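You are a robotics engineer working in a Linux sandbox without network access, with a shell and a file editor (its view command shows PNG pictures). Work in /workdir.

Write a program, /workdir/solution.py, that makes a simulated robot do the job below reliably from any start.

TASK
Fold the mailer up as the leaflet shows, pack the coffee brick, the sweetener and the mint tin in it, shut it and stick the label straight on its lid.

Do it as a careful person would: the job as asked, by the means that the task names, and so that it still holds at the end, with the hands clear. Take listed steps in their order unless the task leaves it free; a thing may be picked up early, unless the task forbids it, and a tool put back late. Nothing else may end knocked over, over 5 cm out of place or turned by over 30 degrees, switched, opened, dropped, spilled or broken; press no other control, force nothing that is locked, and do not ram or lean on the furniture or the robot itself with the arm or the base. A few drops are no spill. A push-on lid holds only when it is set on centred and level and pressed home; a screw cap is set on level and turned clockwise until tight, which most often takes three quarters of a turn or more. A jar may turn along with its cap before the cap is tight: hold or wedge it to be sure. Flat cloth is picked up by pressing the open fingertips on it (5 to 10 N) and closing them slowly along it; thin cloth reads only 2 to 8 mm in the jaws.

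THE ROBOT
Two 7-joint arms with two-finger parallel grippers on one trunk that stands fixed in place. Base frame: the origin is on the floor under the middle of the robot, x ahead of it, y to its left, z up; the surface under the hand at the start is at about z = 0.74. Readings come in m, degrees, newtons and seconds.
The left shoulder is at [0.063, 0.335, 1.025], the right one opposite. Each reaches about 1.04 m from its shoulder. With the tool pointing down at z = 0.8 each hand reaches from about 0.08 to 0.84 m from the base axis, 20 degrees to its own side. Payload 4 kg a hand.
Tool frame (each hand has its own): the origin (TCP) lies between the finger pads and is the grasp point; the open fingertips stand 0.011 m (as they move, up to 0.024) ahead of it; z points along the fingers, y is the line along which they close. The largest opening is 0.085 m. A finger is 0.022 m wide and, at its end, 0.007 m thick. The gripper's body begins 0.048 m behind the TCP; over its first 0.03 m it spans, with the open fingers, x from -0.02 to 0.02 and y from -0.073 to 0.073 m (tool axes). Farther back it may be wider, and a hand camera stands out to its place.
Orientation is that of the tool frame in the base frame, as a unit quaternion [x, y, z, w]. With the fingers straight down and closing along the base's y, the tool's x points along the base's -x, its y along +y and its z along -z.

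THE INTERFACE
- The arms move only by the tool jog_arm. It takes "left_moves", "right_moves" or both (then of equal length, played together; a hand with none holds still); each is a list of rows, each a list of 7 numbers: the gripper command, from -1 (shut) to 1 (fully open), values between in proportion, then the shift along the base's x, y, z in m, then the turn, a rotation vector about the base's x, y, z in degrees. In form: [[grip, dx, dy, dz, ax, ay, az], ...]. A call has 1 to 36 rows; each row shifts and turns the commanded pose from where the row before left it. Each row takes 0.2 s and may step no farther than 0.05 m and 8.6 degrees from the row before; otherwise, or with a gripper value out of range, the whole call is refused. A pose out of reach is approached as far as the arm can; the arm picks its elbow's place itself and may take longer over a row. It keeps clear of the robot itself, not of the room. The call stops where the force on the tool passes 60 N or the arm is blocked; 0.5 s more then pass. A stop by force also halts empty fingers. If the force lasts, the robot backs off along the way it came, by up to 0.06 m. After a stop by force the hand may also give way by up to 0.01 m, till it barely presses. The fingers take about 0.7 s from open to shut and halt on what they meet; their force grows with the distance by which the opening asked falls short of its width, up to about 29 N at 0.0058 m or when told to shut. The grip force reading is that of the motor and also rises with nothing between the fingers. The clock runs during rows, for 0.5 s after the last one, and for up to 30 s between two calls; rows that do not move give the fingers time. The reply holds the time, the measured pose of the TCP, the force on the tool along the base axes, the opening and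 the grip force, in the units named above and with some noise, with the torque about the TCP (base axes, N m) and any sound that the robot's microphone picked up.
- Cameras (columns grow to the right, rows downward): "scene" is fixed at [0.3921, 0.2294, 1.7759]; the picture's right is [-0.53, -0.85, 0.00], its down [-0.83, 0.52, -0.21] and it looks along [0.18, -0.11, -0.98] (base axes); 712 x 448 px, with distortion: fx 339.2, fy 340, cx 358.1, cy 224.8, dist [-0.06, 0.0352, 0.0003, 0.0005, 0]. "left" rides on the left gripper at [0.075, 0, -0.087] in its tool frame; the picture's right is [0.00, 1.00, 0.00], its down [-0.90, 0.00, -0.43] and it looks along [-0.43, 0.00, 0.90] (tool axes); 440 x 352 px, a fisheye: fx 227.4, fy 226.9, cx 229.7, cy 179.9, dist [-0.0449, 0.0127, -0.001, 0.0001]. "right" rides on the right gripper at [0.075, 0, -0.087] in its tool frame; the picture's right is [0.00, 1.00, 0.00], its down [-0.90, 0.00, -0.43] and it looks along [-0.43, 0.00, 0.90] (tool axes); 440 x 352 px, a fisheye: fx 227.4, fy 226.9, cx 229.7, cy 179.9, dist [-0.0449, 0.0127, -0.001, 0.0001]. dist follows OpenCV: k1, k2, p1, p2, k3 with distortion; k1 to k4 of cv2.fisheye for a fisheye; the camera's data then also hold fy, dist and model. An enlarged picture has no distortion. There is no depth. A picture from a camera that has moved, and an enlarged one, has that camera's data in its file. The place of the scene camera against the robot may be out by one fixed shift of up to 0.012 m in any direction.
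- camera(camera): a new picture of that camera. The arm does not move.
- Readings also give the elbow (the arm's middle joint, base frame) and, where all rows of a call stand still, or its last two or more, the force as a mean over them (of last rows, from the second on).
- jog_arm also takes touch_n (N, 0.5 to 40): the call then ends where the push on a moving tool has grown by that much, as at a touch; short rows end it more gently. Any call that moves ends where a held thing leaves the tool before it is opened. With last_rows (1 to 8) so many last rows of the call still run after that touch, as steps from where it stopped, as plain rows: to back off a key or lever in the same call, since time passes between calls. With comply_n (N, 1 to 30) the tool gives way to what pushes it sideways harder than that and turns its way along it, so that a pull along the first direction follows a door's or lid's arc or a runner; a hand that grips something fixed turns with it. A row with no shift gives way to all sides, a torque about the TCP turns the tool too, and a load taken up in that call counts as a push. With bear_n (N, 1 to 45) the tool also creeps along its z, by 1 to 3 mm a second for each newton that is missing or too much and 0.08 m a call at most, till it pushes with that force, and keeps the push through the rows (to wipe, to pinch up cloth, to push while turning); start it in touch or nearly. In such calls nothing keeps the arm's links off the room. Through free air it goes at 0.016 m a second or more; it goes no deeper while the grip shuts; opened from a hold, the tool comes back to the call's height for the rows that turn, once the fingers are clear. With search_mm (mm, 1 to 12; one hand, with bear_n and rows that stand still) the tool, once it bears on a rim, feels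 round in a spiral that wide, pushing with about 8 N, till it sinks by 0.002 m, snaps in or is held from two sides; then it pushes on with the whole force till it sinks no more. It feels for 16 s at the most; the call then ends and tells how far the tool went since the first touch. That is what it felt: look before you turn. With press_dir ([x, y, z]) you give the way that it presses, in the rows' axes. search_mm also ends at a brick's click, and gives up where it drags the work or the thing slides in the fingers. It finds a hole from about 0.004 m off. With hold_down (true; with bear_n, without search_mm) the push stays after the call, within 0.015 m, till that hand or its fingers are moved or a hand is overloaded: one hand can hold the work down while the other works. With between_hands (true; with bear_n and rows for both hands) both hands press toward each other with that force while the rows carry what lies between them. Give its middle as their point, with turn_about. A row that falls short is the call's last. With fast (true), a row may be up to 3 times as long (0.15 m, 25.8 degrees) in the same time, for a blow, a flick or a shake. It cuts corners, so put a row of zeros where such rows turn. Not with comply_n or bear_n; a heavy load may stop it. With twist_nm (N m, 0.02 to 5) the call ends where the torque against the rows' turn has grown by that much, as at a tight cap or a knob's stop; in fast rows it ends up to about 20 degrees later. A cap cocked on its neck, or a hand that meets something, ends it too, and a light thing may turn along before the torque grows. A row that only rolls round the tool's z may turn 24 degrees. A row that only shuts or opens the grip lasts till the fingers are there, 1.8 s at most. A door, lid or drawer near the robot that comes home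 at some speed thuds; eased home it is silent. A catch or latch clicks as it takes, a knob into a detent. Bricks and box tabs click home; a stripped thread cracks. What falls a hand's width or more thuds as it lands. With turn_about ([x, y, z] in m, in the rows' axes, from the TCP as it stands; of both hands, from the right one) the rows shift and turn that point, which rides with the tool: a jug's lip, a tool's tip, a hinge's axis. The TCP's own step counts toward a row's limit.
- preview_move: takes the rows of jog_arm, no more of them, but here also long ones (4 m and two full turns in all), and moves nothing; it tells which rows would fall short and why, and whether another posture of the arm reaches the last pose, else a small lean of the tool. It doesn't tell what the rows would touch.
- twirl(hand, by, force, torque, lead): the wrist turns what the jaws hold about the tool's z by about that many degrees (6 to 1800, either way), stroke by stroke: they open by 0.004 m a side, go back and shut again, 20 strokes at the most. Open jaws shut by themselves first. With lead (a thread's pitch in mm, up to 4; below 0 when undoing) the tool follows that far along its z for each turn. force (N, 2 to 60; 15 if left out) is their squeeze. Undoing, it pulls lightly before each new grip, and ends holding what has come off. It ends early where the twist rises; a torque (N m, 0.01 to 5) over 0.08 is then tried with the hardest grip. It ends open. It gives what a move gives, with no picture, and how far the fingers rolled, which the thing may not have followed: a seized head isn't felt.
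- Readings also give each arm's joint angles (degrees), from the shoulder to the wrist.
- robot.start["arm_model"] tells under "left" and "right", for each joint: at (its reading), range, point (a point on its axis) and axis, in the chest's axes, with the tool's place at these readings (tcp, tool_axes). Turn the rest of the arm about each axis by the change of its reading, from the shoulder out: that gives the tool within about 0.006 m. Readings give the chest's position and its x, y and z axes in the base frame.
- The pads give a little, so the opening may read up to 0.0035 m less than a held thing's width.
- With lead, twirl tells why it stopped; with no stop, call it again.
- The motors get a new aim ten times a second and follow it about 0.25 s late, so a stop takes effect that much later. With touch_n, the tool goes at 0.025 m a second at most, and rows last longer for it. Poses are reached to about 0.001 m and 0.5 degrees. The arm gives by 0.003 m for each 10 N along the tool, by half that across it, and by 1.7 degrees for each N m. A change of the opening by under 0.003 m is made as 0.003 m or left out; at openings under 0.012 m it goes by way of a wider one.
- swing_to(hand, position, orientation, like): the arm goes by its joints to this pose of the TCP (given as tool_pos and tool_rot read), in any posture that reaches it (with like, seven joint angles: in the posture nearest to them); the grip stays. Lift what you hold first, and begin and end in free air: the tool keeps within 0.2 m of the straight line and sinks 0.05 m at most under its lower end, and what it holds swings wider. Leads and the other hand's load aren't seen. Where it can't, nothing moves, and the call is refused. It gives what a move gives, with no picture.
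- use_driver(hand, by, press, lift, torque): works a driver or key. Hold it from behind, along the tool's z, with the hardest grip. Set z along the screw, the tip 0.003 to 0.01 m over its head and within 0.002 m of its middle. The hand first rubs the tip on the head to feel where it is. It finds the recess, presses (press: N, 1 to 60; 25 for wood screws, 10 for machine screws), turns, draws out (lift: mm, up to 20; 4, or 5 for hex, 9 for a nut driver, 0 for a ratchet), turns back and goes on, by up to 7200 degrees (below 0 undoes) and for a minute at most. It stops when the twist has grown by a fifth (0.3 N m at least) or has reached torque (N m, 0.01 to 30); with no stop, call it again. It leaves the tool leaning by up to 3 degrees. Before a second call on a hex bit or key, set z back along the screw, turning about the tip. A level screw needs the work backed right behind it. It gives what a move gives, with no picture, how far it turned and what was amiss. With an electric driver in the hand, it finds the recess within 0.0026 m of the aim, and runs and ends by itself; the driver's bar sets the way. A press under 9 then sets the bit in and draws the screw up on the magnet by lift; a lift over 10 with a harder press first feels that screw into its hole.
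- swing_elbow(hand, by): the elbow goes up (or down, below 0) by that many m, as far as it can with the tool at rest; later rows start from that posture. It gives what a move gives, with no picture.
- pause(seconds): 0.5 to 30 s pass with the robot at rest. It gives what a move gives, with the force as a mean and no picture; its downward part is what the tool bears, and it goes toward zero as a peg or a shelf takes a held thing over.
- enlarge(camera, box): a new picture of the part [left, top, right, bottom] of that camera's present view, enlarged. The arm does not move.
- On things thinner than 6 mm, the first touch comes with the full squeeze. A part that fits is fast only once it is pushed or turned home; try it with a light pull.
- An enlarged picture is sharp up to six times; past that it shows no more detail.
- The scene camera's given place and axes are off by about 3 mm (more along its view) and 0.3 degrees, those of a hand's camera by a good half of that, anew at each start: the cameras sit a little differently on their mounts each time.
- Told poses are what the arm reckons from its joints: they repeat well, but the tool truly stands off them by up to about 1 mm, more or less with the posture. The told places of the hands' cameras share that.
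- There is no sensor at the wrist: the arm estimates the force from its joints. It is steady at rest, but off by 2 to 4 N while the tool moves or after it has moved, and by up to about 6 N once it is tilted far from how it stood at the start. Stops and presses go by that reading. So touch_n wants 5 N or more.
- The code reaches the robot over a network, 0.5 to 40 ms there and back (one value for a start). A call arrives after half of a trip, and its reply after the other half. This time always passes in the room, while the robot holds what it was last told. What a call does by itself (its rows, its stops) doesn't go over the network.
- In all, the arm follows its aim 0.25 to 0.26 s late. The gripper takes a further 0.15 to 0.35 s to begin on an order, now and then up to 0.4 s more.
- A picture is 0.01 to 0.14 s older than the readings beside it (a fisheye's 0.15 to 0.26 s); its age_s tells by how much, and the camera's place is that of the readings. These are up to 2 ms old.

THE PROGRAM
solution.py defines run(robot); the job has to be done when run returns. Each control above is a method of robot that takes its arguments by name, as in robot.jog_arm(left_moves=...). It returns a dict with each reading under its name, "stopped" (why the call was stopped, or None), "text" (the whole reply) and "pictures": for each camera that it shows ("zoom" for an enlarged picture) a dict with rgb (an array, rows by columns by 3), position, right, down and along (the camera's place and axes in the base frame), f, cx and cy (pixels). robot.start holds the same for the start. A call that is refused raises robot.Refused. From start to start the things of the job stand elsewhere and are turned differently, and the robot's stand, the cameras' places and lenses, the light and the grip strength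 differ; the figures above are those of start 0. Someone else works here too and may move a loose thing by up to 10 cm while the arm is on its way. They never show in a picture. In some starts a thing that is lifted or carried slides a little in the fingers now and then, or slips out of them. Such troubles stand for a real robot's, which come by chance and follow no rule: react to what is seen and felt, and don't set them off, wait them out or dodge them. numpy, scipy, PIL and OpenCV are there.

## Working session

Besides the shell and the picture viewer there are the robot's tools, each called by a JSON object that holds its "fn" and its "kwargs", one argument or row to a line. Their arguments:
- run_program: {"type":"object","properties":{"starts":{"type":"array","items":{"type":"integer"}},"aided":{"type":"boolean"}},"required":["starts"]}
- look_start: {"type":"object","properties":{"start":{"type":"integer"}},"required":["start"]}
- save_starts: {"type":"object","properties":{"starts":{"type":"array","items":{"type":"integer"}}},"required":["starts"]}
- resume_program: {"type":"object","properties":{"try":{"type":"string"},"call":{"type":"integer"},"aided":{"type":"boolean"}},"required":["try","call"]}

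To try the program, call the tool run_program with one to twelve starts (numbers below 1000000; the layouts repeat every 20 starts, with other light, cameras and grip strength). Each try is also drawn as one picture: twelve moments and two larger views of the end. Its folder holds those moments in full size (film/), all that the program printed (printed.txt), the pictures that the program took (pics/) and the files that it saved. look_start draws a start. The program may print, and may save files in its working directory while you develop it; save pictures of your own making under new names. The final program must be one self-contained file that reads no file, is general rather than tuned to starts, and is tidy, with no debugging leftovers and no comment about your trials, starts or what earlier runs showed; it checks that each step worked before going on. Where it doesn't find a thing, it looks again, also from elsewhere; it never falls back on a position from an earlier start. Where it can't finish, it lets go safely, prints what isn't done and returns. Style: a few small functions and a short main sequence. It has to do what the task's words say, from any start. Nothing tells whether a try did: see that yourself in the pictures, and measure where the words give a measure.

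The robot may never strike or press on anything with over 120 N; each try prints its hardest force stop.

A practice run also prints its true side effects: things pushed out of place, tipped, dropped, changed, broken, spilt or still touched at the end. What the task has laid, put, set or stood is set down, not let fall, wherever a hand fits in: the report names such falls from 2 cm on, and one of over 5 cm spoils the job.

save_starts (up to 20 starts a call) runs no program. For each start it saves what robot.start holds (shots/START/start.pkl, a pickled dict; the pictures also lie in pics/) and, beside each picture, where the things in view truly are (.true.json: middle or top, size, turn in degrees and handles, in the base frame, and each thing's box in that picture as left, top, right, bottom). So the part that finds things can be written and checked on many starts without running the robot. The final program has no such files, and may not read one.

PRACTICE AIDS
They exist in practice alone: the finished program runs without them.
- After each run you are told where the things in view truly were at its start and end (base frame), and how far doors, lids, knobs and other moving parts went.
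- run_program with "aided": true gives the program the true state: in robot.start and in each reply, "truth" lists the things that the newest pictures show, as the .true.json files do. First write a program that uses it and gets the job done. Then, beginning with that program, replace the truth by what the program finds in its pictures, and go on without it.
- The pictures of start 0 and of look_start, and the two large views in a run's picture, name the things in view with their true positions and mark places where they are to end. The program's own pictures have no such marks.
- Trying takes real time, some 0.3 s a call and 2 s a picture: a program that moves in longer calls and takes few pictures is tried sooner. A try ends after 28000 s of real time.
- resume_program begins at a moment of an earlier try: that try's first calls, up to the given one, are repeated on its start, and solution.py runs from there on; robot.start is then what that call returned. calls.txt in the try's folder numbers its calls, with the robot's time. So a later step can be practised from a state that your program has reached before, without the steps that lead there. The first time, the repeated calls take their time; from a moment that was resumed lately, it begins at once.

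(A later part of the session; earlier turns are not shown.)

{"fn": "run_program", "kwargs": {
  "starts": [142,146,147,148,149,150,151,153,156,159,163,165],
  "aided": false
}}

```text
start 142: the program ran to its end; ended at 615 s after 310 calls; force stops 0; side effects: none; picture: runs/111_start142/film.png
truly, at the start (base frame, m): mailer middle [0.445, -0.063, 0.741], turned -80.0 degrees; coffee brick middle [0.381, 0.233, 0.751], turned -73.0 degrees; mailer inside top [0.449, -0.063, 0.743], turned -80.0 degrees; sweetener middle [0.478, 0.256, 0.75], turned 18.0 degrees; mint tin middle [0.58, 0.189, 0.75], turned -108.0 degrees; label middle [0.611, -0.319, 0.815], turned -100.0 degrees; mailer right back ear middle [0.566, -0.174, 0.741], turned to 0.0 degrees (shut 90.0, open 0.0); mailer right outer wall middle [0.469, -0.199, 0.741], turned to 0.0 degrees (shut 90.0, open 0.0); mailer right wall top middle [0.476, -0.236, 0.741], turned to 0.0 degrees (shut 90.0, open 0.0); mailer right inner wall middle [0.483, -0.273, 0.741], turned to 0.0 degrees (shut 90.0, open 0.0); mailer back wall middle [0.544, -0.045, 0.741], turned to -0.0 degrees (shut 90.0, open 0.0); mailer right front ear middle [0.37, -0.209, 0.741], turned to -0.0 degrees (shut 90.0, open 0.0); mailer right lid wing middle [0.664, -0.144, 0.741], turned to 0.0 degrees (shut 90.0, open 0.0); label feeder middle [0.646, -0.325, 0.777], turned -100.0 degrees; mailer front wall middle [0.346, -0.081, 0.741], turned to 0.0 degrees (shut 90.0, open 0.0); mailer lid middle [0.642, -0.028, 0.741], turned to -0.0 degrees (shut 90.0, open 0.0)
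truly, at the end (base frame, m): mailer middle [0.508, 0.029, 0.741], turned -90.0 degrees; label middle [0.508, 0.027, 0.81], turned -91.0 degrees; purple coffee capsule middle [0.445, -0.52, 0.762], turned -90.0 degrees; green coffee capsule middle [0.53, -0.52, 0.762], turned -23.0 degrees; mailer left wall top middle [0.509, 0.129, 0.81], turned to 91.6 degrees (shut 90.0, open 0.0); green coffee capsule middle [0.445, -0.605, 0.762], turned 71.0 degrees; label feeder middle [0.646, -0.325, 0.777], turned -100.0 degrees; mailer left outer wall middle [0.509, 0.132, 0.776], turned to 89.6 degrees (shut 90.0, open 0.0); purple coffee capsule middle [0.53, -0.605, 0.762], turned 4.0 degrees; mailer left lid wing middle [0.51, 0.121, 0.782], turned to 89.2 degrees (shut 90.0, open 0.0); mailer left inner wall middle [0.509, 0.125, 0.776], turned to 87.8 degrees (shut 90.0, open 0.0); mailer right wall top middle [0.508, -0.071, 0.81], turned to 90.8 degrees (shut 90.0, open 0.0); mailer right outer wall middle [0.508, -0.075, 0.776], turned to 89.6 degrees (shut 90.0, open 0.0); mailer right lid wing middle [0.508, -0.064, 0.782], turned to 89.2 degrees (shut 90.0, open 0.0); mailer right inner wall middle [0.508, -0.068, 0.776], turned to 88.6 degrees (shut 90.0, open 0.0); spacer sleeve middle [0.455, -0.69, 0.756], turned -90.0 degrees
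truly, parts that move: mailer right back ear turns from 90 (shut) to 0 (open) degrees: 0 at the start, -23.8 to 105.6 on the way, 89.6 at the end; mailer right outer wall turns from 90 (shut) to 0 (open) degrees: 0 at the start, 0 to 90.4 on the way, 89.6 at the end; mailer right wall top turns from 90 (shut) to 0 (open) degrees: 0 at the start, 0 to 94 on the way, 90.8 at the end; mailer right inner wall turns from 90 (shut) to 0 (open) degrees: 0 at the start, 0 to 122.5 on the way, 88.6 at the end; mailer back wall turns from 90 (shut) to 0 (open) degrees: -0 at the start, -0.1 to 147.9 on the way, 90.5 at the end; mailer right front ear turns from 90 (shut) to 0 (open) degrees: -0 at the start, -29.6 to 162.1 on the way, 89.6 at the end; mailer right lid wing turns from 90 (shut) to 0 (open) degrees: 0 at the start, -1.4 to 102.7 on the way, 89.2 at the end; mailer front wall turns from 90 (shut) to 0 (open) degrees: 0 at the start, 0 to 105.4 on the way, 89.3 at the end

start 146: the program ran to its end; ended at 754 s after 368 calls; force stops 0; side effects: none; picture: runs/111_start146/film.png
truly, at the start (base frame, m): mailer middle [0.575, 0.086, 0.741], turned -95.0 degrees; coffee brick middle [0.444, 0.364, 0.751], turned -23.0 degrees; mailer inside top [0.579, 0.086, 0.743], turned -95.0 degrees; sweetener middle [0.741, 0.302, 0.75], turned -155.0 degrees; mint tin middle [0.841, 0.356, 0.75], turned -6.0 degrees; label middle [0.677, -0.259, 0.815], turned -128.0 degrees; mailer right front ear middle [0.465, -0.035, 0.741], turned to -0.0 degrees (shut 90.0, open 0.0); mailer left front ear middle [0.487, 0.224, 0.741], turned to -0.0 degrees (shut 90.0, open 0.0); mailer front wall middle [0.475, 0.095, 0.741], turned to 0.0 degrees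 (shut 90.0, open 0.0); mailer left inner wall middle [0.593, 0.299, 0.741], turned to 0.0 degrees (shut 90.0, open 0.0); mailer left wall top middle [0.59, 0.262, 0.741], turned to 0.0 degrees (shut 90.0, open 0.0); mailer right outer wall middle [0.563, -0.051, 0.741], turned to 0.0 degrees (shut 90.0, open 0.0); mailer right wall top middle [0.56, -0.089, 0.741], turned to 0.0 degrees (shut 90.0, open 0.0); mailer left outer wall middle [0.587, 0.224, 0.741], turned to 0.0 degrees (shut 90.0, open 0.0); mailer right inner wall middle [0.557, -0.126, 0.741], turned to 0.0 degrees (shut 90.0, open 0.0); mailer left back ear middle [0.685, 0.208, 0.741], turned to 0.0 degrees (shut 90.0, open 0.0)
truly, at the end (base frame, m): label middle [0.514, 0.027, 0.81], turned -90.0 degrees; purple coffee capsule middle [0.495, -0.42, 0.762], turned -90.0 degrees; green coffee capsule middle [0.495, -0.505, 0.762], turned 71.0 degrees; green coffee capsule middle [0.58, -0.42, 0.762], turned -23.0 degrees; purple coffee capsule middle [0.58, -0.505, 0.762], turned 4.0 degrees; mailer left wall top middle [0.511, 0.131, 0.81], turned to 91.3 degrees (shut 90.0, open 0.0); spacer sleeve middle [0.505, -0.59, 0.756], turned -90.0 degrees; mailer left outer wall middle [0.51, 0.134, 0.776], turned to 89.6 degrees (shut 90.0, open 0.0); mailer left lid wing middle [0.511, 0.122, 0.782], turned to 90.7 degrees (shut 90.0, open 0.0); mailer left inner wall middle [0.511, 0.127, 0.776], turned to 88.1 degrees (shut 90.0, open 0.0); mailer right wall top middle [0.512, -0.069, 0.811], turned to 88.3 degrees (shut 90.0, open 0.0); tower knob middle [0.505, -0.66, 0.761], turned -90.0 degrees; label feeder middle [0.705, -0.281, 0.777], turned -128.0 degrees; mailer right outer wall middle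 [0.512, -0.073, 0.776], turned to 89.6 degrees (shut 90.0, open 0.0); mailer right lid wing middle [0.512, -0.062, 0.782], turned to 89.4 degrees (shut 90.0, open 0.0); mailer right inner wall middle [0.512, -0.066, 0.777], turned to 91.1 degrees (shut 90.0, open 0.0)
truly, parts that move: mailer right front ear turns from 90 (shut) to 0 (open) degrees: -0 at the start, -27.9 to 157.6 on the way, 89.6 at the end; mailer left front ear turns from 90 (shut) to 0 (open) degrees: -0 at the start, -27.9 to 172 on the way, 89.6 at the end; mailer front wall turns from 90 (shut) to 0 (open) degrees: 0 at the start, 0 to 103 on the way, 89.4 at the end; mailer left inner wall turns from 90 (shut) to 0 (open) degrees: 0 at the start, 0 to 121.2 on the way, 88.1 at the end; mailer left wall top turns from 90 (shut) to 0 (open) degrees: 0 at the start, -0.7 to 94.1 on the way, 91.3 at the end; mailer right outer wall turns from 90 (shut) to 0 (open) degrees: 0 at the start, 0 to 90.4 on the way, 89.6 at the end; mailer right wall top turns from 90 (shut) to 0 (open) degrees: 0 at the start, 0 to 90.7 on the way, 88.3 at the end; mailer left outer wall turns from 90 (shut) to 0 (open) degrees: 0 at the start, -5.4 to 90.4 on the way, 89.6 at the end

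start 147: the program ran to its end; ended at 639 s after 316 calls; force stops 0; side effects: none; picture: runs/111_start147/film.png
truly, at the start (base frame, m): mailer middle [0.43, 0.059, 0.741], turned -118.0 degrees; coffee brick middle [0.428, 0.335, 0.751], turned -3.0 degrees; mailer inside top [0.433, 0.057, 0.743], turned -118.0 degrees; sweetener middle [0.67, 0.26, 0.75], turned 130.0 degrees; mint tin middle [0.305, 0.292, 0.75], turned -102.0 degrees; label middle [0.606, -0.357, 0.815], turned -65.0 degrees; mailer left inner wall middle [0.531, 0.246, 0.741], turned to 0.0 degrees (shut 90.0, open 0.0); mailer left wall top middle [0.514, 0.214, 0.741], turned to 0.0 degrees (shut 90.0, open 0.0); mailer left outer wall middle [0.496, 0.18, 0.741], turned to 0.0 degrees (shut 90.0, open 0.0); mailer left front ear middle [0.404, 0.221, 0.741], turned to -0.0 degrees (shut 90.0, open 0.0); mailer right back ear middle [0.456, -0.103, 0.741], turned to 0.0 degrees (shut 90.0, open 0.0); mailer left back ear middle [0.579, 0.126, 0.741], turned to 0.0 degrees (shut 90.0, open 0.0); mailer right outer wall middle [0.364, -0.063, 0.741], turned to 0.0 degrees (shut 90.0, open 0.0); mailer right wall top middle [0.346, -0.096, 0.741], turned to 0.0 degrees (shut 90.0, open 0.0); mailer right lid wing middle [0.551, -0.141, 0.741], turned to 0.0 degrees (shut 90.0, open 0.0); mailer back wall middle [0.519, 0.011, 0.741], turned to -0.0 degrees (shut 90.0, open 0.0)
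truly, at the end (base frame, m): label middle [0.508, 0.028, 0.81], turned -91.0 degrees; purple coffee capsule middle [0.395, -0.47, 0.762], turned -90.0 degrees; green coffee capsule middle [0.48, -0.47, 0.762], turned -23.0 degrees; green coffee capsule middle [0.395, -0.555, 0.762], turned 71.0 degrees; purple coffee capsule middle [0.48, -0.555, 0.762], turned 4.0 degrees; mailer left wall top middle [0.511, 0.13, 0.81], turned to 92.1 degrees (shut 90.0, open 0.0); label feeder middle [0.638, -0.343, 0.777], turned -65.0 degrees; mailer left outer wall middle [0.511, 0.133, 0.776], turned to 89.6 degrees (shut 90.0, open 0.0); pod tier middle [0.61, -0.5, 0.755], turned -90.0 degrees; mailer left lid wing middle [0.511, 0.122, 0.782], turned to 89.2 degrees (shut 90.0, open 0.0); mailer left inner wall middle [0.511, 0.126, 0.776], turned to 87.3 degrees (shut 90.0, open 0.0); spacer sleeve middle [0.405, -0.64, 0.756], turned -90.0 degrees; mailer right wall top middle [0.51, -0.071, 0.811], turned to 89.2 degrees (shut 90.0, open 0.0); mailer right outer wall middle [0.51, -0.074, 0.776], turned to 89.6 degrees (shut 90.0, open 0.0); mailer right lid wing middle [0.511, -0.063, 0.782], turned to 89.3 degrees (shut 90.0, open 0.0); mailer right inner wall middle [0.51, -0.067, 0.777], turned to 90.2 degrees (shut 90.0, open 0.0)
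truly, parts that move: mailer left inner wall turns from 90 (shut) to 0 (open) degrees: 0 at the start, 0 to 121.2 on the way, 87.3 at the end; mailer left wall top turns from 90 (shut) to 0 (open) degrees: 0 at the start, -0.6 to 94.1 on the way, 92.1 at the end; mailer left outer wall turns from 90 (shut) to 0 (open) degrees: 0 at the start, -11 to 90.4 on the way, 89.6 at the end; mailer left front ear turns from 90 (shut) to 0 (open) degrees: -0 at the start, -31.3 to 172 on the way, 89.6 at the end; mailer right back ear turns from 90 (shut) to 0 (open) degrees: 0 at the start, -22.5 to 105.5 on the way, 89.6 at the end; mailer left back ear turns from 90 (shut) to 0 (open) degrees: 0 at the start, -22.5 to 107.8 on the way, 89.6 at the end; mailer right outer wall turns from 90 (shut) to 0 (open) degrees: 0 at the start, 0 to 90.4 on the way, 89.6 at the end; mailer right wall top turns from 90 (shut) to 0 (open) degrees: 0 at the start, 0 to 92.9 on the way, 89.2 at the end

start 148: the program ran to its end; ended at 656 s after 318 calls; force stops 0; side effects: none; picture: runs/111_start148/film.png
truly, at the start (base frame, m): mailer middle [0.387, -0.023, 0.741], turned -74.0 degrees; coffee brick middle [0.286, 0.326, 0.751], turned 3.0 degrees; mailer inside top [0.391, -0.022, 0.743], turned -74.0 degrees; sweetener middle [0.56, 0.247, 0.75], turned 91.0 degrees; mint tin middle [0.665, 0.208, 0.75], turned 42.0 degrees; label middle [0.471, -0.395, 0.815], turned -66.0 degrees; mailer left lid wing middle [0.548, 0.146, 0.741], turned to 0.0 degrees (shut 90.0, open 0.0); mailer left back ear middle [0.447, 0.129, 0.741], turned to 0.0 degrees (shut 90.0, open 0.0); mailer right outer wall middle [0.426, -0.156, 0.741], turned to 0.0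 degrees (shut 90.0, open 0.0); mailer right back ear middle [0.519, -0.12, 0.741], turned to 0.0 degrees (shut 90.0, open 0.0); mailer back wall middle [0.484, 0.005, 0.741], turned to -0.0 degrees (shut 90.0, open 0.0); mailer right wall top middle [0.437, -0.192, 0.741], turned to 0.0 degrees (shut 90.0, open 0.0); mailer right inner wall middle [0.447, -0.228, 0.741], turned to 0.0 degrees (shut 90.0, open 0.0); mailer left inner wall middle [0.327, 0.181, 0.741], turned to 0.0 degrees (shut 90.0, open 0.0); mailer left wall top middle [0.338, 0.145, 0.741], turned to 0.0 degrees (shut 90.0, open 0.0); mailer right front ear middle [0.328, -0.176, 0.741], turned to -0.0 degrees (shut 90.0, open 0.0)
truly, at the end (base frame, m): label middle [0.514, 0.027, 0.81], turned -90.0 degrees; label feeder middle [0.503, -0.38, 0.777], turned -66.0 degrees; green coffee capsule middle [0.43, -0.52, 0.762], turned -23.0 degrees; purple coffee capsule middle [0.345, -0.52, 0.762], turned -90.0 degrees; purple coffee capsule middle [0.43, -0.605, 0.762], turned 4.0 degrees; mailer left wall top middle [0.509, 0.131, 0.81], turned to 91.9 degrees (shut 90.0, open 0.0); green coffee capsule middle [0.345, -0.605, 0.762], turned 71.0 degrees; pod tier middle [0.56, -0.55, 0.755], turned -90.0 degrees; mailer left outer wall middle [0.509, 0.134, 0.776], turned to 89.6 degrees (shut 90.0, open 0.0); mailer left lid wing middle [0.51, 0.123, 0.782], turned to 89.4 degrees (shut 90.0, open 0.0); mailer left inner wall middle [0.509, 0.127, 0.776], turned to 87.5 degrees (shut 90.0, open 0.0); mill crank middle [0.555, 0.623, 0.758], turned -90.0 degrees; mailer right wall top middle [0.509, -0.07, 0.811], turned to 89.8 degrees (shut 90.0, open 0.0); mailer right outer wall middle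 [0.509, -0.073, 0.776], turned to 89.6 degrees (shut 90.0, open 0.0); spacer sleeve middle [0.355, -0.69, 0.756], turned -90.0 degrees; mailer right lid wing middle [0.51, -0.062, 0.782], turned to 89.3 degrees (shut 90.0, open 0.0)
truly, parts that move: mailer left lid wing turns from 90 (shut) to 0 (open) degrees: 0 at the start, -1.5 to 103 on the way, 89.4 at the end; mailer left back ear turns from 90 (shut) to 0 (open) degrees: 0 at the start, -21.2 to 105.2 on the way, 89.6 at the end; mailer right outer wall turns from 90 (shut) to 0 (open) degrees: 0 at the start, 0 to 90.4 on the way, 89.6 at the end; mailer right back ear turns from 90 (shut) to 0 (open) degrees: 0 at the start, -21.2 to 106.5 on the way, 89.6 at the end; mailer back wall turns from 90 (shut) to 0 (open) degrees: -0 at the start, -0.1 to 146.8 on the way, 90.5 at the end; mailer right wall top turns from 90 (shut) to 0 (open) degrees: 0 at the start, 0 to 93.3 on the way, 89.8 at the end; mailer right inner wall turns from 90 (shut) to 0 (open) degrees: 0 at the start, -0.1 to 121.1 on the way, 89.6 at the end; mailer left inner wall turns from 90 (shut) to 0 (open) degrees: 0 at the start, 0 to 122.5 on the way, 87.5 at the end

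start 149: the program ran to its end; ended at 753 s after 381 calls; force stops 0; side effects: none; picture: runs/111_start149/film.png
truly, at the start (base frame, m): mailer middle [0.504, -0.138, 0.741], turned 14.0 degrees; coffee brick middle [0.359, 0.243, 0.751], turned 22.0 degrees; mailer inside top [0.503, -0.134, 0.743], turned 14.0 degrees; sweetener middle [0.535, 0.238, 0.75], turned 179.0 degrees; mint tin middle [0.664, 0.228, 0.75], turned -2.0 degrees; label middle [0.649, -0.33, 0.815], turned -128.0 degrees; mailer tuck flap middle [0.432, 0.149, 0.741], turned to -0.0 degrees (shut 90.0, open 0.0); mailer right lid wing middle [0.57, 0.086, 0.741], turned to 0.0 degrees (shut 90.0, open 0.0); mailer lid middle [0.456, 0.056, 0.741], turned to 0.0 degrees (shut 90.0, open 0.0); mailer front wall middle [0.529, -0.236, 0.741], turned to 0.0 degrees (shut 90.0, open 0.0); mailer left front ear middle [0.402, -0.267, 0.741], turned to -0.0 degrees (shut 90.0, open 0.0); mailer left outer wall middle [0.37, -0.172, 0.741], turned to 0.0 degrees (shut 90.0, open 0.0); label feeder middle [0.677, -0.351, 0.777], turned -128.0 degrees; mailer left lid wing middle [0.341, 0.028, 0.741], turned to 0.0 degrees (shut 90.0, open 0.0); mailer left wall top middle [0.334, -0.181, 0.741], turned to 0.0 degrees (shut 90.0, open 0.0); mailer right back ear middle [0.606, -0.01, 0.741], turned to 0.0 degrees (shut 90.0, open 0.0)
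truly, at the end (base frame, m): label middle [0.517, 0.024, 0.81], turned -93.0 degrees; purple coffee capsule middle [0.395, -0.52, 0.762], turned -90.0 degrees; green coffee capsule middle [0.48, -0.52, 0.762], turned -23.0 degrees; green coffee capsule middle [0.395, -0.605, 0.762], turned 71.0 degrees; mailer left wall top middle [0.511, 0.13, 0.81], turned to 92.2 degrees (shut 90.0, open 0.0); purple coffee capsule middle [0.48, -0.605, 0.762], turned 4.0 degrees; mailer left outer wall middle [0.511, 0.133, 0.776], turned to 89.6 degrees (shut 90.0, open 0.0); mailer left lid wing middle [0.511, 0.122, 0.782], turned to 89.2 degrees (shut 90.0, open 0.0); mailer left inner wall middle [0.511, 0.126, 0.776], turned to 87.2 degrees (shut 90.0, open 0.0); label feeder middle [0.677, -0.352, 0.777], turned -128.0 degrees; pod tier middle [0.61, -0.55, 0.755], turned -90.0 degrees; mailer right wall top middle [0.509, -0.07, 0.81], turned to 90.9 degrees (shut 90.0, open 0.0); mill crank middle [0.605, 0.623, 0.758], turned -90.0 degrees; spacer sleeve middle [0.405, -0.69, 0.756], turned -90.0 degrees; mailer right outer wall middle [0.509, -0.074, 0.776], turned to 89.6 degrees (shut 90.0, open 0.0); mailer right lid wing middle [0.51, -0.063, 0.782], turned to 89.2 degrees (shut 90.0, open 0.0)
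truly, parts that move: mailer tuck flap turns from 90 (shut) to 0 (open) degrees: -0 at the start, -9.8 to 103.4 on the way, 88.1 at the end; mailer right lid wing turns from 90 (shut) to 0 (open) degrees: 0 at the start, -1.4 to 101.2 on the way, 89.2 at the end; mailer lid turns from 90 (shut) to 0 (open) degrees: 0 at the start, -1.2 to 91.5 on the way, 91.5 at the end; mailer front wall turns from 90 (shut) to 0 (open) degrees: 0 at the start, 0 to 105.6 on the way, 89.3 at the end; mailer left front ear turns from 90 (shut) to 0 (open) degrees: -0 at the start, -30.8 to 162.1 on the way, 89.6 at the end; mailer left outer wall turns from 90 (shut) to 0 (open) degrees: 0 at the start, -8.3 to 90.4 on the way, 89.6 at the end; mailer left lid wing turns from 90 (shut) to 0 (open) degrees: 0 at the start, -1.4 to 102.7 on the way, 89.2 at the end; mailer left wall top turns from 90 (shut) to 0 (open) degrees: 0 at the start, -0.7 to 94.1 on the way, 92.2 at the end

start 150: the program ran to its end; ended at 641 s after 317 calls; force stops 0; side effects: none; picture: runs/111_start150/film.png
truly, at the start (base frame, m): mailer middle [0.392, -0.036, 0.741], turned -110.0 degrees; coffee brick middle [0.385, 0.29, 0.751], turned 59.0 degrees; mailer inside top [0.396, -0.037, 0.743], turned -110.0 degrees; sweetener middle [0.285, 0.239, 0.75], turned -110.0 degrees; mint tin middle [0.595, 0.134, 0.75], turned -101.0 degrees; label middle [0.574, -0.349, 0.815], turned -76.0 degrees; mailer right lid wing middle [0.54, -0.217, 0.741], turned to 0.0 degrees (shut 90.0, open 0.0); mailer right back ear middle [0.44, -0.192, 0.741], turned to 0.0 degrees (shut 90.0, open 0.0); mailer lid middle [0.58, -0.106, 0.741], turned to -0.0 degrees (shut 90.0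, open 0.0); mailer back wall middle [0.487, -0.071, 0.741], turned to -0.0 degrees (shut 90.0, open 0.0); label feeder middle [0.608, -0.34, 0.777], turned -76.0 degrees; mailer tuck flap middle [0.67, -0.139, 0.741], turned to -0.0 degrees (shut 90.0, open 0.0); mailer right outer wall middle [0.344, -0.165, 0.741], turned to 0.0 degrees (shut 90.0, open 0.0); mailer right wall top middle [0.331, -0.201, 0.741], turned to 0.0 degrees (shut 90.0, open 0.0); mailer left lid wing middle [0.622, 0.005, 0.741], turned to 0.0 degrees (shut 90.0, open 0.0); mailer right inner wall middle [0.318, -0.236, 0.741], turned to 0.0 degrees (shut 90.0, open 0.0)
truly, at the end (base frame, m): label middle [0.509, 0.03, 0.81], turned -92.0 degrees; green coffee capsule middle [0.43, -0.52, 0.762], turned -23.0 degrees; purple coffee capsule middle [0.345, -0.52, 0.762], turned -90.0 degrees; label feeder middle [0.608, -0.34, 0.777], turned -76.0 degrees; purple coffee capsule middle [0.43, -0.605, 0.762], turned 4.0 degrees; mailer left wall top middle [0.51, 0.129, 0.81], turned to 91.4 degrees (shut 90.0, open 0.0); green coffee capsule middle [0.345, -0.605, 0.762], turned 71.0 degrees; pod tier middle [0.56, -0.55, 0.755], turned -90.0 degrees; mailer left outer wall middle [0.51, 0.133, 0.776], turned to 89.6 degrees (shut 90.0, open 0.0); mailer left lid wing middle [0.51, 0.121, 0.782], turned to 89.2 degrees (shut 90.0, open 0.0); mailer left inner wall middle [0.51, 0.125, 0.776], turned to 88.0 degrees (shut 90.0, open 0.0); mill crank middle [0.555, 0.623, 0.758], turned -90.0 degrees; mailer right wall top middle [0.508, -0.071, 0.811], turned to 88.5 degrees (shut 90.0, open 0.0); mailer right outer wall middle [0.508, -0.075, 0.776], turned to 89.6 degrees (shut 90.0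, open 0.0); spacer sleeve middle [0.355, -0.69, 0.756], turned -90.0 degrees; mailer right lid wing middle [0.509, -0.063, 0.782], turned to 89.2 degrees (shut 90.0, open 0.0)
truly, parts that move: mailer right lid wing turns from 90 (shut) to 0 (open) degrees: 0 at the start, -1.4 to 101.4 on the way, 89.2 at the end; mailer right back ear turns from 90 (shut) to 0 (open) degrees: 0 at the start, -22 to 104.2 on the way, 89.6 at the end; mailer lid turns from 90 (shut) to 0 (open) degrees: -0 at the start, -1.3 to 91.5 on the way, 91.5 at the end; mailer back wall turns from 90 (shut) to 0 (open) degrees: -0 at the start, -0.1 to 147.2 on the way, 90.5 at the end; mailer tuck flap turns from 90 (shut) to 0 (open) degrees: -0 at the start, -10.3 to 99.4 on the way, 88.1 at the end; mailer right outer wall turns from 90 (shut) to 0 (open) degrees: 0 at the start, 0 to 90.4 on the way, 89.6 at the end; mailer right wall top turns from 90 (shut) to 0 (open) degrees: 0 at the start, 0 to 90.6 on the way, 88.5 at the end; mailer left lid wing turns from 90 (shut) to 0 (open) degrees: 0 at the start, -1.4 to 101.3 on the way, 89.2 at the end

start 151: the program ran to its end; ended at 696 s after 339 calls; force stops 0; side effects: none; picture: runs/111_start151/film.png
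truly, at the start (base frame, m): mailer middle [0.423, -0.017, 0.741], turned -101.0 degrees; coffee brick middle [0.761, 0.093, 0.751], turned 120.0 degrees; mailer inside top [0.427, -0.018, 0.743], turned -101.0 degrees; sweetener middle [0.578, 0.277, 0.75], turned 146.0 degrees; mint tin middle [0.627, 0.154, 0.75], turned -29.0 degrees; label middle [0.38, -0.428, 0.815], turned -95.0 degrees; mailer left inner wall middle [0.465, 0.192, 0.741], turned to 0.0 degrees (shut 90.0, open 0.0); mailer right outer wall middle [0.397, -0.152, 0.741], turned to 0.0 degrees (shut 90.0, open 0.0); mailer right wall top middle [0.389, -0.189, 0.741], turned to 0.0 degrees (shut 90.0, open 0.0); mailer left wall top middle [0.458, 0.156, 0.741], turned to 0.0 degrees (shut 90.0, open 0.0); mailer right inner wall middle [0.382, -0.226, 0.741], turned to 0.0 degrees (shut 90.0, open 0.0); mailer right back ear middle [0.496, -0.164, 0.741], turned to 0.0 degrees (shut 90.0, open 0.0); mailer left outer wall middle [0.45, 0.119, 0.741], turned to 0.0 degrees (shut 90.0, open 0.0); mailer right front ear middle [0.3, -0.125, 0.741], turned to -0.0 degrees (shut 90.0, open 0.0); mailer left back ear middle [0.547, 0.091, 0.741], turned to 0.0 degrees (shut 90.0, open 0.0); mailer left front ear middle [0.351, 0.13, 0.741], turned to -0.0 degrees (shut 90.0, open 0.0)
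truly, at the end (base frame, m): mailer middle [0.509, 0.025, 0.741], turned -90.0 degrees; label middle [0.51, 0.02, 0.81], turned -92.0 degrees; label feeder middle [0.415, -0.431, 0.777], turned -95.0 degrees; purple coffee capsule middle [0.395, -0.57, 0.762], turned -90.0 degrees; green coffee capsule middle [0.48, -0.57, 0.762], turned -23.0 degrees; mailer left wall top middle [0.51, 0.126, 0.81], turned to 91.7 degrees (shut 90.0, open 0.0); mailer left outer wall middle [0.51, 0.129, 0.776], turned to 89.6 degrees (shut 90.0, open 0.0); mailer left lid wing middle [0.511, 0.118, 0.782], turned to 89.2 degrees (shut 90.0, open 0.0); mailer left inner wall middle [0.51, 0.122, 0.776], turned to 87.7 degrees (shut 90.0, open 0.0); green coffee capsule middle [0.395, -0.655, 0.762], turned 71.0 degrees; mill crank middle [0.605, 0.573, 0.758], turned -90.0 degrees; mailer right wall top middle [0.508, -0.075, 0.81], turned to 90.4 degrees (shut 90.0, open 0.0); purple coffee capsule middle [0.48, -0.655, 0.762], turned 4.0 degrees; mailer right outer wall middle [0.508, -0.078, 0.776], turned to 89.6 degrees (shut 90.0, open 0.0); mailer right lid wing middle [0.509, -0.067, 0.782], turned to 89.2 degrees (shut 90.0, open 0.0); mailer right inner wall middle [0.509, -0.071, 0.776], turned to 89.0 degrees (shut 90.0, open 0.0)
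truly, parts that move: mailer left inner wall turns from 90 (shut) to 0 (open) degrees: 0 at the start, 0 to 123.9 on the way, 87.7 at the end; mailer right outer wall turns from 90 (shut) to 0 (open) degrees: 0 at the start, 0 to 90.4 on the way, 89.6 at the end; mailer right wall top turns from 90 (shut) to 0 (open) degrees: 0 at the start, 0 to 93.9 on the way, 90.4 at the end; mailer left wall top turns from 90 (shut) to 0 (open) degrees: 0 at the start, -0.6 to 94 on the way, 91.7 at the end; mailer right inner wall turns from 90 (shut) to 0 (open) degrees: 0 at the start, 0 to 121.3 on the way, 89 at the end; mailer right back ear turns from 90 (shut) to 0 (open) degrees: 0 at the start, -21.7 to 108.6 on the way, 89.6 at the end; mailer left outer wall turns from 90 (shut) to 0 (open) degrees: 0 at the start, -8.3 to 90.4 on the way, 89.6 at the end; mailer right front ear turns from 90 (shut) to 0 (open) degrees: -0 at the start, -28.2 to 161 on the way, 89.6 at the end

start 153: the program ran to its end; ended at 648 s after 315 calls; force stops 0; side effects: none; picture: runs/111_start153/film.png
truly, at the start (base frame, m): mailer middle [0.376, 0.137, 0.741], turned -121.0 degrees; coffee brick middle [0.3, 0.373, 0.751], turned -34.0 degrees; mailer inside top [0.38, 0.135, 0.743], turned -121.0 degrees; sweetener middle [0.622, 0.334, 0.75], turned 10.0 degrees; mint tin middle [0.608, 0.255, 0.75], turned -82.0 degrees; label middle [0.518, -0.302, 0.815], turned -65.0 degrees; mailer right back ear middle [0.394, -0.026, 0.741], turned to 0.0 degrees (shut 90.0, open 0.0); mailer left inner wall middle [0.487, 0.319, 0.741], turned to 0.0 degrees (shut 90.0, open 0.0); mailer right wall top middle [0.285, -0.013, 0.741], turned to 0.0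 degrees (shut 90.0, open 0.0); mailer right outer wall middle [0.305, 0.019, 0.741], turned to 0.0 degrees (shut 90.0, open 0.0); mailer right inner wall middle [0.266, -0.045, 0.741], turned to 0.0 degrees (shut 90.0, open 0.0); mailer right lid wing middle [0.487, -0.069, 0.741], turned to 0.0 degrees (shut 90.0, open 0.0); mailer left wall top middle [0.468, 0.287, 0.741], turned to 0.0 degrees (shut 90.0, open 0.0); mailer left front ear middle [0.359, 0.3, 0.741], turned to -0.0 degrees (shut 90.0, open 0.0); mailer left outer wall middle [0.448, 0.255, 0.741], turned to 0.0 degrees (shut 90.0, open 0.0); mailer back wall middle [0.463, 0.084, 0.741], turned to -0.0 degrees (shut 90.0, open 0.0)
truly, at the end (base frame, m): label middle [0.509, 0.029, 0.81], turned -91.0 degrees; green coffee capsule middle [0.43, -0.42, 0.762], turned -23.0 degrees; purple coffee capsule middle [0.345, -0.42, 0.762], turned -90.0 degrees; purple coffee capsule middle [0.43, -0.505, 0.762], turned 4.0 degrees; green coffee capsule middle [0.345, -0.505, 0.762], turned 71.0 degrees; label feeder middle [0.55, -0.287, 0.777], turned -65.0 degrees; pod tier middle [0.56, -0.45, 0.755], turned -90.0 degrees; spacer sleeve middle [0.355, -0.59, 0.756], turned -90.0 degrees; mailer left wall top middle [0.509, 0.131, 0.81], turned to 92.0 degrees (shut 90.0, open 0.0); mailer left outer wall middle [0.509, 0.134, 0.776], turned to 89.6 degrees (shut 90.0, open 0.0); mailer left lid wing middle [0.509, 0.123, 0.782], turned to 89.2 degrees (shut 90.0, open 0.0); mailer left inner wall middle [0.509, 0.127, 0.776], turned to 87.4 degrees (shut 90.0, open 0.0); pod tower base middle [0.495, -0.625, 0.799], turned -90.0 degrees; tower knob middle [0.355, -0.66, 0.761], turned -90.0 degrees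; mailer right wall top middle [0.507, -0.069, 0.811], turned to 78.4 degrees (shut 90.0, open 0.0); mailer right outer wall middle [0.507, -0.073, 0.776], turned to 89.7 degrees (shut 90.0, open 0.0)
truly, parts that move: mailer right back ear turns from 90 (shut) to 0 (open) degrees: 0 at the start, -20.8 to 106.2 on the way, 89.6 at the end; mailer left inner wall turns from 90 (shut) to 0 (open) degrees: 0 at the start, 0 to 122.1 on the way, 87.4 at the end; mailer right wall top turns from 90 (shut) to 0 (open) degrees: 0 at the start, 0 to 81.6 on the way, 78.4 at the end; mailer right outer wall turns from 90 (shut) to 0 (open) degrees: 0 at the start, 0 to 90.4 on the way, 89.7 at the end; mailer right inner wall turns from 90 (shut) to 0 (open) degrees: 0 at the start, 0 to 122.9 on the way, 100.8 at the end; mailer right lid wing turns from 90 (shut) to 0 (open) degrees: 0 at the start, -1.4 to 102.4 on the way, 89.2 at the end; mailer left wall top turns from 90 (shut) to 0 (open) degrees: 0 at the start, -0.7 to 94 on the way, 92 at the end; mailer left front ear turns from 90 (shut) to 0 (open) degrees: -0 at the start, -27.9 to 167 on the way, 89.6 at the end

start 156: the program ran to its end; ended at 632 s after 310 calls; force stops 0; side effects: none; picture: runs/111_start156/film.png
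truly, at the start (base frame, m): mailer middle [0.464, 0.007, 0.741], turned -60.0 degrees; coffee brick middle [0.39, 0.365, 0.751], turned -96.0 degrees; mailer inside top [0.468, 0.009, 0.743], turned -60.0 degrees; sweetener middle [0.755, 0.311, 0.75], turned -25.0 degrees; mint tin middle [0.549, 0.313, 0.75], turned -108.0 degrees; label middle [0.605, -0.298, 0.815], turned -92.0 degrees; mailer front wall middle [0.377, -0.044, 0.741], turned to 0.0 degrees (shut 90.0, open 0.0); mailer left front ear middle [0.313, 0.069, 0.741], turned to -0.0 degrees (shut 90.0, open 0.0); mailer right front ear middle [0.443, -0.156, 0.741], turned to -0.0 degrees (shut 90.0, open 0.0); mailer left outer wall middle [0.395, 0.126, 0.741], turned to 0.0 degrees (shut 90.0, open 0.0); mailer right outer wall middle [0.533, -0.113, 0.741], turned to 0.0 degrees (shut 90.0, open 0.0); mailer left wall top middle [0.376, 0.159, 0.741], turned to 0.0 degrees (shut 90.0, open 0.0); mailer right wall top middle [0.552, -0.146, 0.741], turned to 0.0 degrees (shut 90.0, open 0.0); mailer back wall middle [0.552, 0.057, 0.741], turned to -0.0 degrees (shut 90.0, open 0.0); mailer left back ear middle [0.485, 0.169, 0.741], turned to 0.0 degrees (shut 90.0, open 0.0); mailer left lid wing middle [0.579, 0.21, 0.741], turned to 0.0 degrees (shut 90.0, open 0.0)
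truly, at the end (base frame, m): label middle [0.506, 0.024, 0.81], turned -94.0 degrees; purple coffee capsule middle [0.445, -0.42, 0.762], turned -90.0 degrees; green coffee capsule middle [0.445, -0.505, 0.762], turned 71.0 degrees; green coffee capsule middle [0.53, -0.42, 0.762], turned -23.0 degrees; purple coffee capsule middle [0.53, -0.505, 0.762], turned 4.0 degrees; spacer sleeve middle [0.455, -0.59, 0.756], turned -90.0 degrees; mailer left wall top middle [0.509, 0.127, 0.81], turned to 92.1 degrees (shut 90.0, open 0.0); label feeder middle [0.641, -0.299, 0.777], turned -92.0 degrees; mailer left outer wall middle [0.509, 0.13, 0.776], turned to 89.6 degrees (shut 90.0, open 0.0); mailer left lid wing middle [0.509, 0.119, 0.782], turned to 89.4 degrees (shut 90.0, open 0.0); mailer left inner wall middle [0.509, 0.123, 0.776], turned to 87.3 degrees (shut 90.0, open 0.0); tower knob middle [0.455, -0.66, 0.761], turned -90.0 degrees; pod tier middle [0.66, -0.45, 0.755], turned -90.0 degrees; mailer right wall top middle [0.506, -0.073, 0.811], turned to 90.0 degrees (shut 90.0, open 0.0); mailer right outer wall middle [0.506, -0.077, 0.776], turned to 89.6 degrees (shut 90.0, open 0.0); mailer right lid wing middle [0.507, -0.065, 0.782], turned to 89.2 degrees (shut 90.0, open 0.0)
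truly, parts that move: mailer front wall turns from 90 (shut) to 0 (open) degrees: 0 at the start, 0 to 104.2 on the way, 89.3 at the end; mailer left front ear turns from 90 (shut) to 0 (open) degrees: -0 at the start, -30.4 to 164.9 on the way, 89.6 at the end; mailer right front ear turns from 90 (shut) to 0 (open) degrees: -0 at the start, -30.4 to 159.2 on the way, 89.6 at the end; mailer left outer wall turns from 90 (shut) to 0 (open) degrees: 0 at the start, -8.5 to 90.4 on the way, 89.6 at the end; mailer right outer wall turns from 90 (shut) to 0 (open) degrees: 0 at the start, 0 to 90.4 on the way, 89.6 at the end; mailer left wall top turns from 90 (shut) to 0 (open) degrees: 0 at the start, -0.7 to 94.1 on the way, 92.1 at the end; mailer right wall top turns from 90 (shut) to 0 (open) degrees: 0 at the start, 0 to 93.1 on the way, 90 at the end; mailer back wall turns from 90 (shut) to 0 (open) degrees: -0 at the start, -0.1 to 146.9 on the way, 90.5 at the end

start 159: the program ran to its end; ended at 649 s after 314 calls; force stops 0; side effects: none; picture: runs/111_start159/film.png
truly, at the start (base frame, m): mailer middle [0.343, -0.125, 0.741], turned -95.0 degrees; coffee brick middle [0.522, 0.118, 0.751], turned -60.0 degrees; mailer inside top [0.347, -0.125, 0.743], turned -95.0 degrees; sweetener middle [0.658, 0.214, 0.75], turned 158.0 degrees; mint tin middle [0.663, 0.088, 0.75], turned -65.0 degrees; label middle [0.447, -0.452, 0.815], turned -77.0 degrees; label feeder middle [0.482, -0.444, 0.777], turned -77.0 degrees; mailer right lid wing middle [0.534, -0.26, 0.741], turned to 0.0 degrees (shut 90.0, open 0.0); mailer right back ear middle [0.431, -0.263, 0.741], turned to 0.0 degrees (shut 90.0, open 0.0);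 mailer right inner wall middle [0.325, -0.337, 0.741], turned to 0.0 degrees (shut 90.0, open 0.0); mailer right wall top middle [0.328, -0.3, 0.741], turned to 0.0 degrees (shut 90.0, open 0.0); green coffee capsule middle [0.43, -0.57, 0.762], turned -23.0 degrees; mailer right outer wall middle [0.331, -0.262, 0.741], turned to 0.0 degrees (shut 90.0, open 0.0); mailer left inner wall middle [0.362, 0.088, 0.741], turned to 0.0 degrees (shut 90.0, open 0.0); mailer lid middle [0.543, -0.142, 0.741], turned to -0.0 degrees (shut 90.0, open 0.0); mailer back wall middle [0.444, -0.133, 0.741], turned to -0.0 degrees (shut 90.0, open 0.0)
truly, at the end (base frame, m): mailer middle [0.509, 0.029, 0.741], turned -91.0 degrees; label middle [0.508, 0.027, 0.81], turned -94.0 degrees; label feeder middle [0.482, -0.444, 0.777], turned -77.0 degrees; green coffee capsule middle [0.43, -0.57, 0.762], turned -23.0 degrees; purple coffee capsule middle [0.345, -0.57, 0.762], turned -90.0 degrees; mailer left wall top middle [0.51, 0.129, 0.81], turned to 92.1 degrees (shut 90.0, open 0.0); mill crank middle [0.555, 0.573, 0.758], turned -90.0 degrees; mailer left outer wall middle [0.51, 0.133, 0.776], turned to 89.6 degrees (shut 90.0, open 0.0); mailer left lid wing middle [0.51, 0.121, 0.782], turned to 89.5 degrees (shut 90.0, open 0.0); mailer left inner wall middle [0.51, 0.125, 0.776], turned to 87.3 degrees (shut 90.0, open 0.0); purple coffee capsule middle [0.43, -0.655, 0.762], turned 4.0 degrees; green coffee capsule middle [0.345, -0.655, 0.762], turned 71.0 degrees; pod tier middle [0.56, -0.6, 0.755], turned -90.0 degrees; mailer right wall top middle [0.508, -0.071, 0.81], turned to 90.8 degrees (shut 90.0, open 0.0); mailer right front ear middle [0.471,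 -0.071, 0.775], turned to 89.6 degrees (shut 90.0, open 0.0); mailer right outer wall middle [0.508, -0.074, 0.776], turned to 89.6 degrees (shut 90.0, open 0.0)
truly, parts that move: mailer right lid wing turns from 90 (shut) to 0 (open) degrees: 0 at the start, -1.4 to 102.8 on the way, 89.3 at the end; mailer right back ear turns from 90 (shut) to 0 (open) degrees: 0 at the start, -22.7 to 105.3 on the way, 89.6 at the end; mailer right inner wall turns from 90 (shut) to 0 (open) degrees: 0 at the start, 0 to 120.3 on the way, 88.6 at the end; mailer right wall top turns from 90 (shut) to 0 (open) degrees: 0 at the start, 0 to 94.1 on the way, 90.8 at the end; mailer right outer wall turns from 90 (shut) to 0 (open) degrees: 0 at the start, 0 to 90.4 on the way, 89.6 at the end; mailer left inner wall turns from 90 (shut) to 0 (open) degrees: 0 at the start, 0 to 121.6 on the way, 87.3 at the end; mailer lid turns from 90 (shut) to 0 (open) degrees: -0 at the start, -1.4 to 91.5 on the way, 91.5 at the end; mailer back wall turns from 90 (shut) to 0 (open) degrees: -0 at the start, -0.1 to 147.5 on the way, 90.5 at the end

start 163: the program ran to its end; ended at 639 s after 312 calls; force stops 0; side effects: none; picture: runs/111_start163/film.png
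truly, at the start (base frame, m): mailer middle [0.381, 0.104, 0.741], turned -130.0 degrees; coffee brick middle [0.311, 0.345, 0.751], turned 108.0 degrees; mailer inside top [0.384, 0.102, 0.743], turned -130.0 degrees; sweetener middle [0.412, 0.373, 0.75], turned -45.0 degrees; mint tin middle [0.686, 0.294, 0.75], turned -86.0 degrees; label middle [0.481, -0.273, 0.815], turned -75.0 degrees; mailer right lid wing middle [0.459, -0.116, 0.741], turned to 0.0 degrees (shut 90.0, open 0.0); mailer right back ear middle [0.374, -0.059, 0.741], turned to 0.0 degrees (shut 90.0, open 0.0); mailer lid middle [0.534, -0.025, 0.741], turned to -0.0 degrees (shut 90.0, open 0.0); mailer back wall middle [0.458, 0.039, 0.741], turned to -0.0 degrees (shut 90.0, open 0.0); mill crank middle [0.555, 0.723, 0.758], turned -90.0 degrees; mailer tuck flap middle [0.608, -0.086, 0.741], turned to -0.0 degrees (shut 90.0, open 0.0); label feeder middle [0.516, -0.264, 0.777], turned -75.0 degrees; mailer left inner wall middle [0.518, 0.268, 0.741], turned to 0.0 degrees (shut 90.0, open 0.0); domed thumb nut middle [0.685, 0.665, 0.748], turned -90.0 degrees; mailer right outer wall middle [0.292, -0.001, 0.741], turned to 0.0 degrees (shut 90.0, open 0.0)
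truly, at the end (base frame, m): label middle [0.51, 0.029, 0.81], turned -92.0 degrees; green coffee capsule middle [0.43, -0.42, 0.762], turned -23.0 degrees; purple coffee capsule middle [0.345, -0.42, 0.762], turned -90.0 degrees; purple coffee capsule middle [0.43, -0.505, 0.762], turned 4.0 degrees; green coffee capsule middle [0.345, -0.505, 0.762], turned 71.0 degrees; label feeder middle [0.516, -0.264, 0.777], turned -75.0 degrees; pod tier middle [0.56, -0.45, 0.755], turned -90.0 degrees; spacer sleeve middle [0.355, -0.59, 0.756], turned -90.0 degrees; mailer left wall top middle [0.512, 0.131, 0.811], turned to 84.9 degrees (shut 90.0, open 0.0); mailer left outer wall middle [0.512, 0.134, 0.776], turned to 89.6 degrees (shut 90.0, open 0.0); mailer left lid wing middle [0.513, 0.123, 0.782], turned to 89.2 degrees (shut 90.0, open 0.0); mailer left inner wall middle [0.512, 0.127, 0.777], turned to 94.5 degrees (shut 90.0, open 0.0); pod tower base middle [0.495, -0.625, 0.799], turned -90.0 degrees; tower knob middle [0.355, -0.66, 0.761], turned -90.0 degrees; mailer right wall top middle [0.508, -0.07, 0.811], turned to 88.2 degrees (shut 90.0, open 0.0); mailer right outer wall middle [0.508, -0.073, 0.776], turned to 89.6 degrees (shut 90.0, open 0.0)
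truly, parts that move: mailer right lid wing turns from 90 (shut) to 0 (open) degrees: 0 at the start, -1.4 to 101.6 on the way, 89.2 at the end; mailer right back ear turns from 90 (shut) to 0 (open) degrees: 0 at the start, -20.3 to 106.2 on the way, 89.6 at the end; mailer lid turns from 90 (shut) to 0 (open) degrees: -0 at the start, -1.2 to 91.5 on the way, 91.5 at the end; mailer back wall turns from 90 (shut) to 0 (open) degrees: -0 at the start, -0.1 to 146.4 on the way, 90.6 at the end; mailer tuck flap turns from 90 (shut) to 0 (open) degrees: -0 at the start, -9.4 to 102 on the way, 88.1 at the end; mailer left inner wall turns from 90 (shut) to 0 (open) degrees: 0 at the start, 0 to 121.1 on the way, 94.5 at the end; mailer right outer wall turns from 90 (shut) to 0 (open) degrees: 0 at the start, 0 to 90.4 on the way, 89.6 at the end; mailer left front ear turns from 90 (shut) to 0 (open) degrees: -0 at the start, -27.9 to 172 on the way, 89.6 at the end

start 165: the program ran to its end; ended at 671 s after 324 calls; force stops 0; side effects: none; picture: runs/111_start165/film.png
truly, at the start (base frame, m): mailer middle [0.403, 0.038, 0.741], turned -93.0 degrees; coffee brick middle [0.56, 0.287, 0.751], turned -100.0 degrees; mailer inside top [0.407, 0.038, 0.743], turned -93.0 degrees; sweetener middle [0.299, 0.313, 0.75], turned 70.0 degrees; mint tin middle [0.685, 0.244, 0.75], turned 115.0 degrees; label middle [0.489, -0.303, 0.815], turned -69.0 degrees; mailer left inner wall middle [0.413, 0.251, 0.741], turned to 0.0 degrees (shut 90.0, open 0.0); mailer left back ear middle [0.509, 0.163, 0.741], turned to 0.0 degrees (shut 90.0, open 0.0); mailer left wall top middle [0.412, 0.214, 0.741], turned to 0.0 degrees (shut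 90.0, open 0.0); mailer right outer wall middle [0.396, -0.1, 0.741], turned to 0.0 degrees (shut 90.0, open 0.0); mailer left lid wing middle [0.61, 0.146, 0.741], turned to 0.0 degrees (shut 90.0, open 0.0); mailer right front ear middle [0.297, -0.087, 0.741], turned to -0.0 degrees (shut 90.0, open 0.0); mailer right wall top middle [0.395, -0.137, 0.741], turned to 0.0 degrees (shut 90.0, open 0.0); mailer left outer wall middle [0.41, 0.176, 0.741], turned to 0.0 degrees (shut 90.0, open 0.0); mailer front wall middle [0.302, 0.043, 0.741], turned to 0.0 degrees (shut 90.0, open 0.0); mailer right inner wall middle [0.393, -0.175, 0.741], turned to 0.0 degrees (shut 90.0, open 0.0)
truly, at the end (base frame, m): label middle [0.512, 0.029, 0.81], turned -91.0 degrees; green coffee capsule middle [0.43, -0.42, 0.762], turned -23.0 degrees; purple coffee capsule middle [0.345, -0.42, 0.762], turned -90.0 degrees; purple coffee capsule middle [0.43, -0.505, 0.762], turned 4.0 degrees; label feeder middle [0.522, -0.291, 0.777], turned -69.0 degrees; green coffee capsule middle [0.345, -0.505, 0.762], turned 71.0 degrees; pod tier middle [0.56, -0.45, 0.755], turned -90.0 degrees; spacer sleeve middle [0.355, -0.59, 0.756], turned -90.0 degrees; mailer left wall top middle [0.512, 0.13, 0.81], turned to 92.1 degrees (shut 90.0, open 0.0); mailer left outer wall middle [0.512, 0.133, 0.776], turned to 89.6 degrees (shut 90.0, open 0.0); mailer left lid wing middle [0.512, 0.122, 0.782], turned to 89.2 degrees (shut 90.0, open 0.0); pod tower base middle [0.495, -0.625, 0.799], turned -90.0 degrees; tower knob middle [0.355, -0.66, 0.761], turned -90.0 degrees; mailer right wall top middle [0.512, -0.07, 0.811], turned to 89.2 degrees (shut 90.0, open 0.0); mailer right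 outer wall middle [0.512, -0.074, 0.776], turned to 89.6 degrees (shut 90.0, open 0.0); mailer right lid wing middle [0.513, -0.062, 0.782], turned to 89.2 degrees (shut 90.0, open 0.0)
truly, parts that move: mailer left inner wall turns from 90 (shut) to 0 (open) degrees: 0 at the start, 0 to 122 on the way, 87.3 at the end; mailer left back ear turns from 90 (shut) to 0 (open) degrees: 0 at the start, -21.1 to 106.2 on the way, 89.6 at the end; mailer left wall top turns from 90 (shut) to 0 (open) degrees: 0 at the start, -0.7 to 94.1 on the way, 92.1 at the end; mailer right outer wall turns from 90 (shut) to 0 (open) degrees: 0 at the start, 0 to 90.4 on the way, 89.6 at the end; mailer left lid wing turns from 90 (shut) to 0 (open) degrees: 0 at the start, -1.4 to 103.6 on the way, 89.2 at the end; mailer right front ear turns from 90 (shut) to 0 (open) degrees: -0 at the start, -30.9 to 160.7 on the way, 89.6 at the end; mailer right wall top turns from 90 (shut) to 0 (open) degrees: 0 at the start, -0.1 to 92.8 on the way, 89.2 at the end; mailer left outer wall turns from 90 (shut) to 0 (open) degrees: 0 at the start, -8.6 to 90.4 on the way, 89.6 at the end
```

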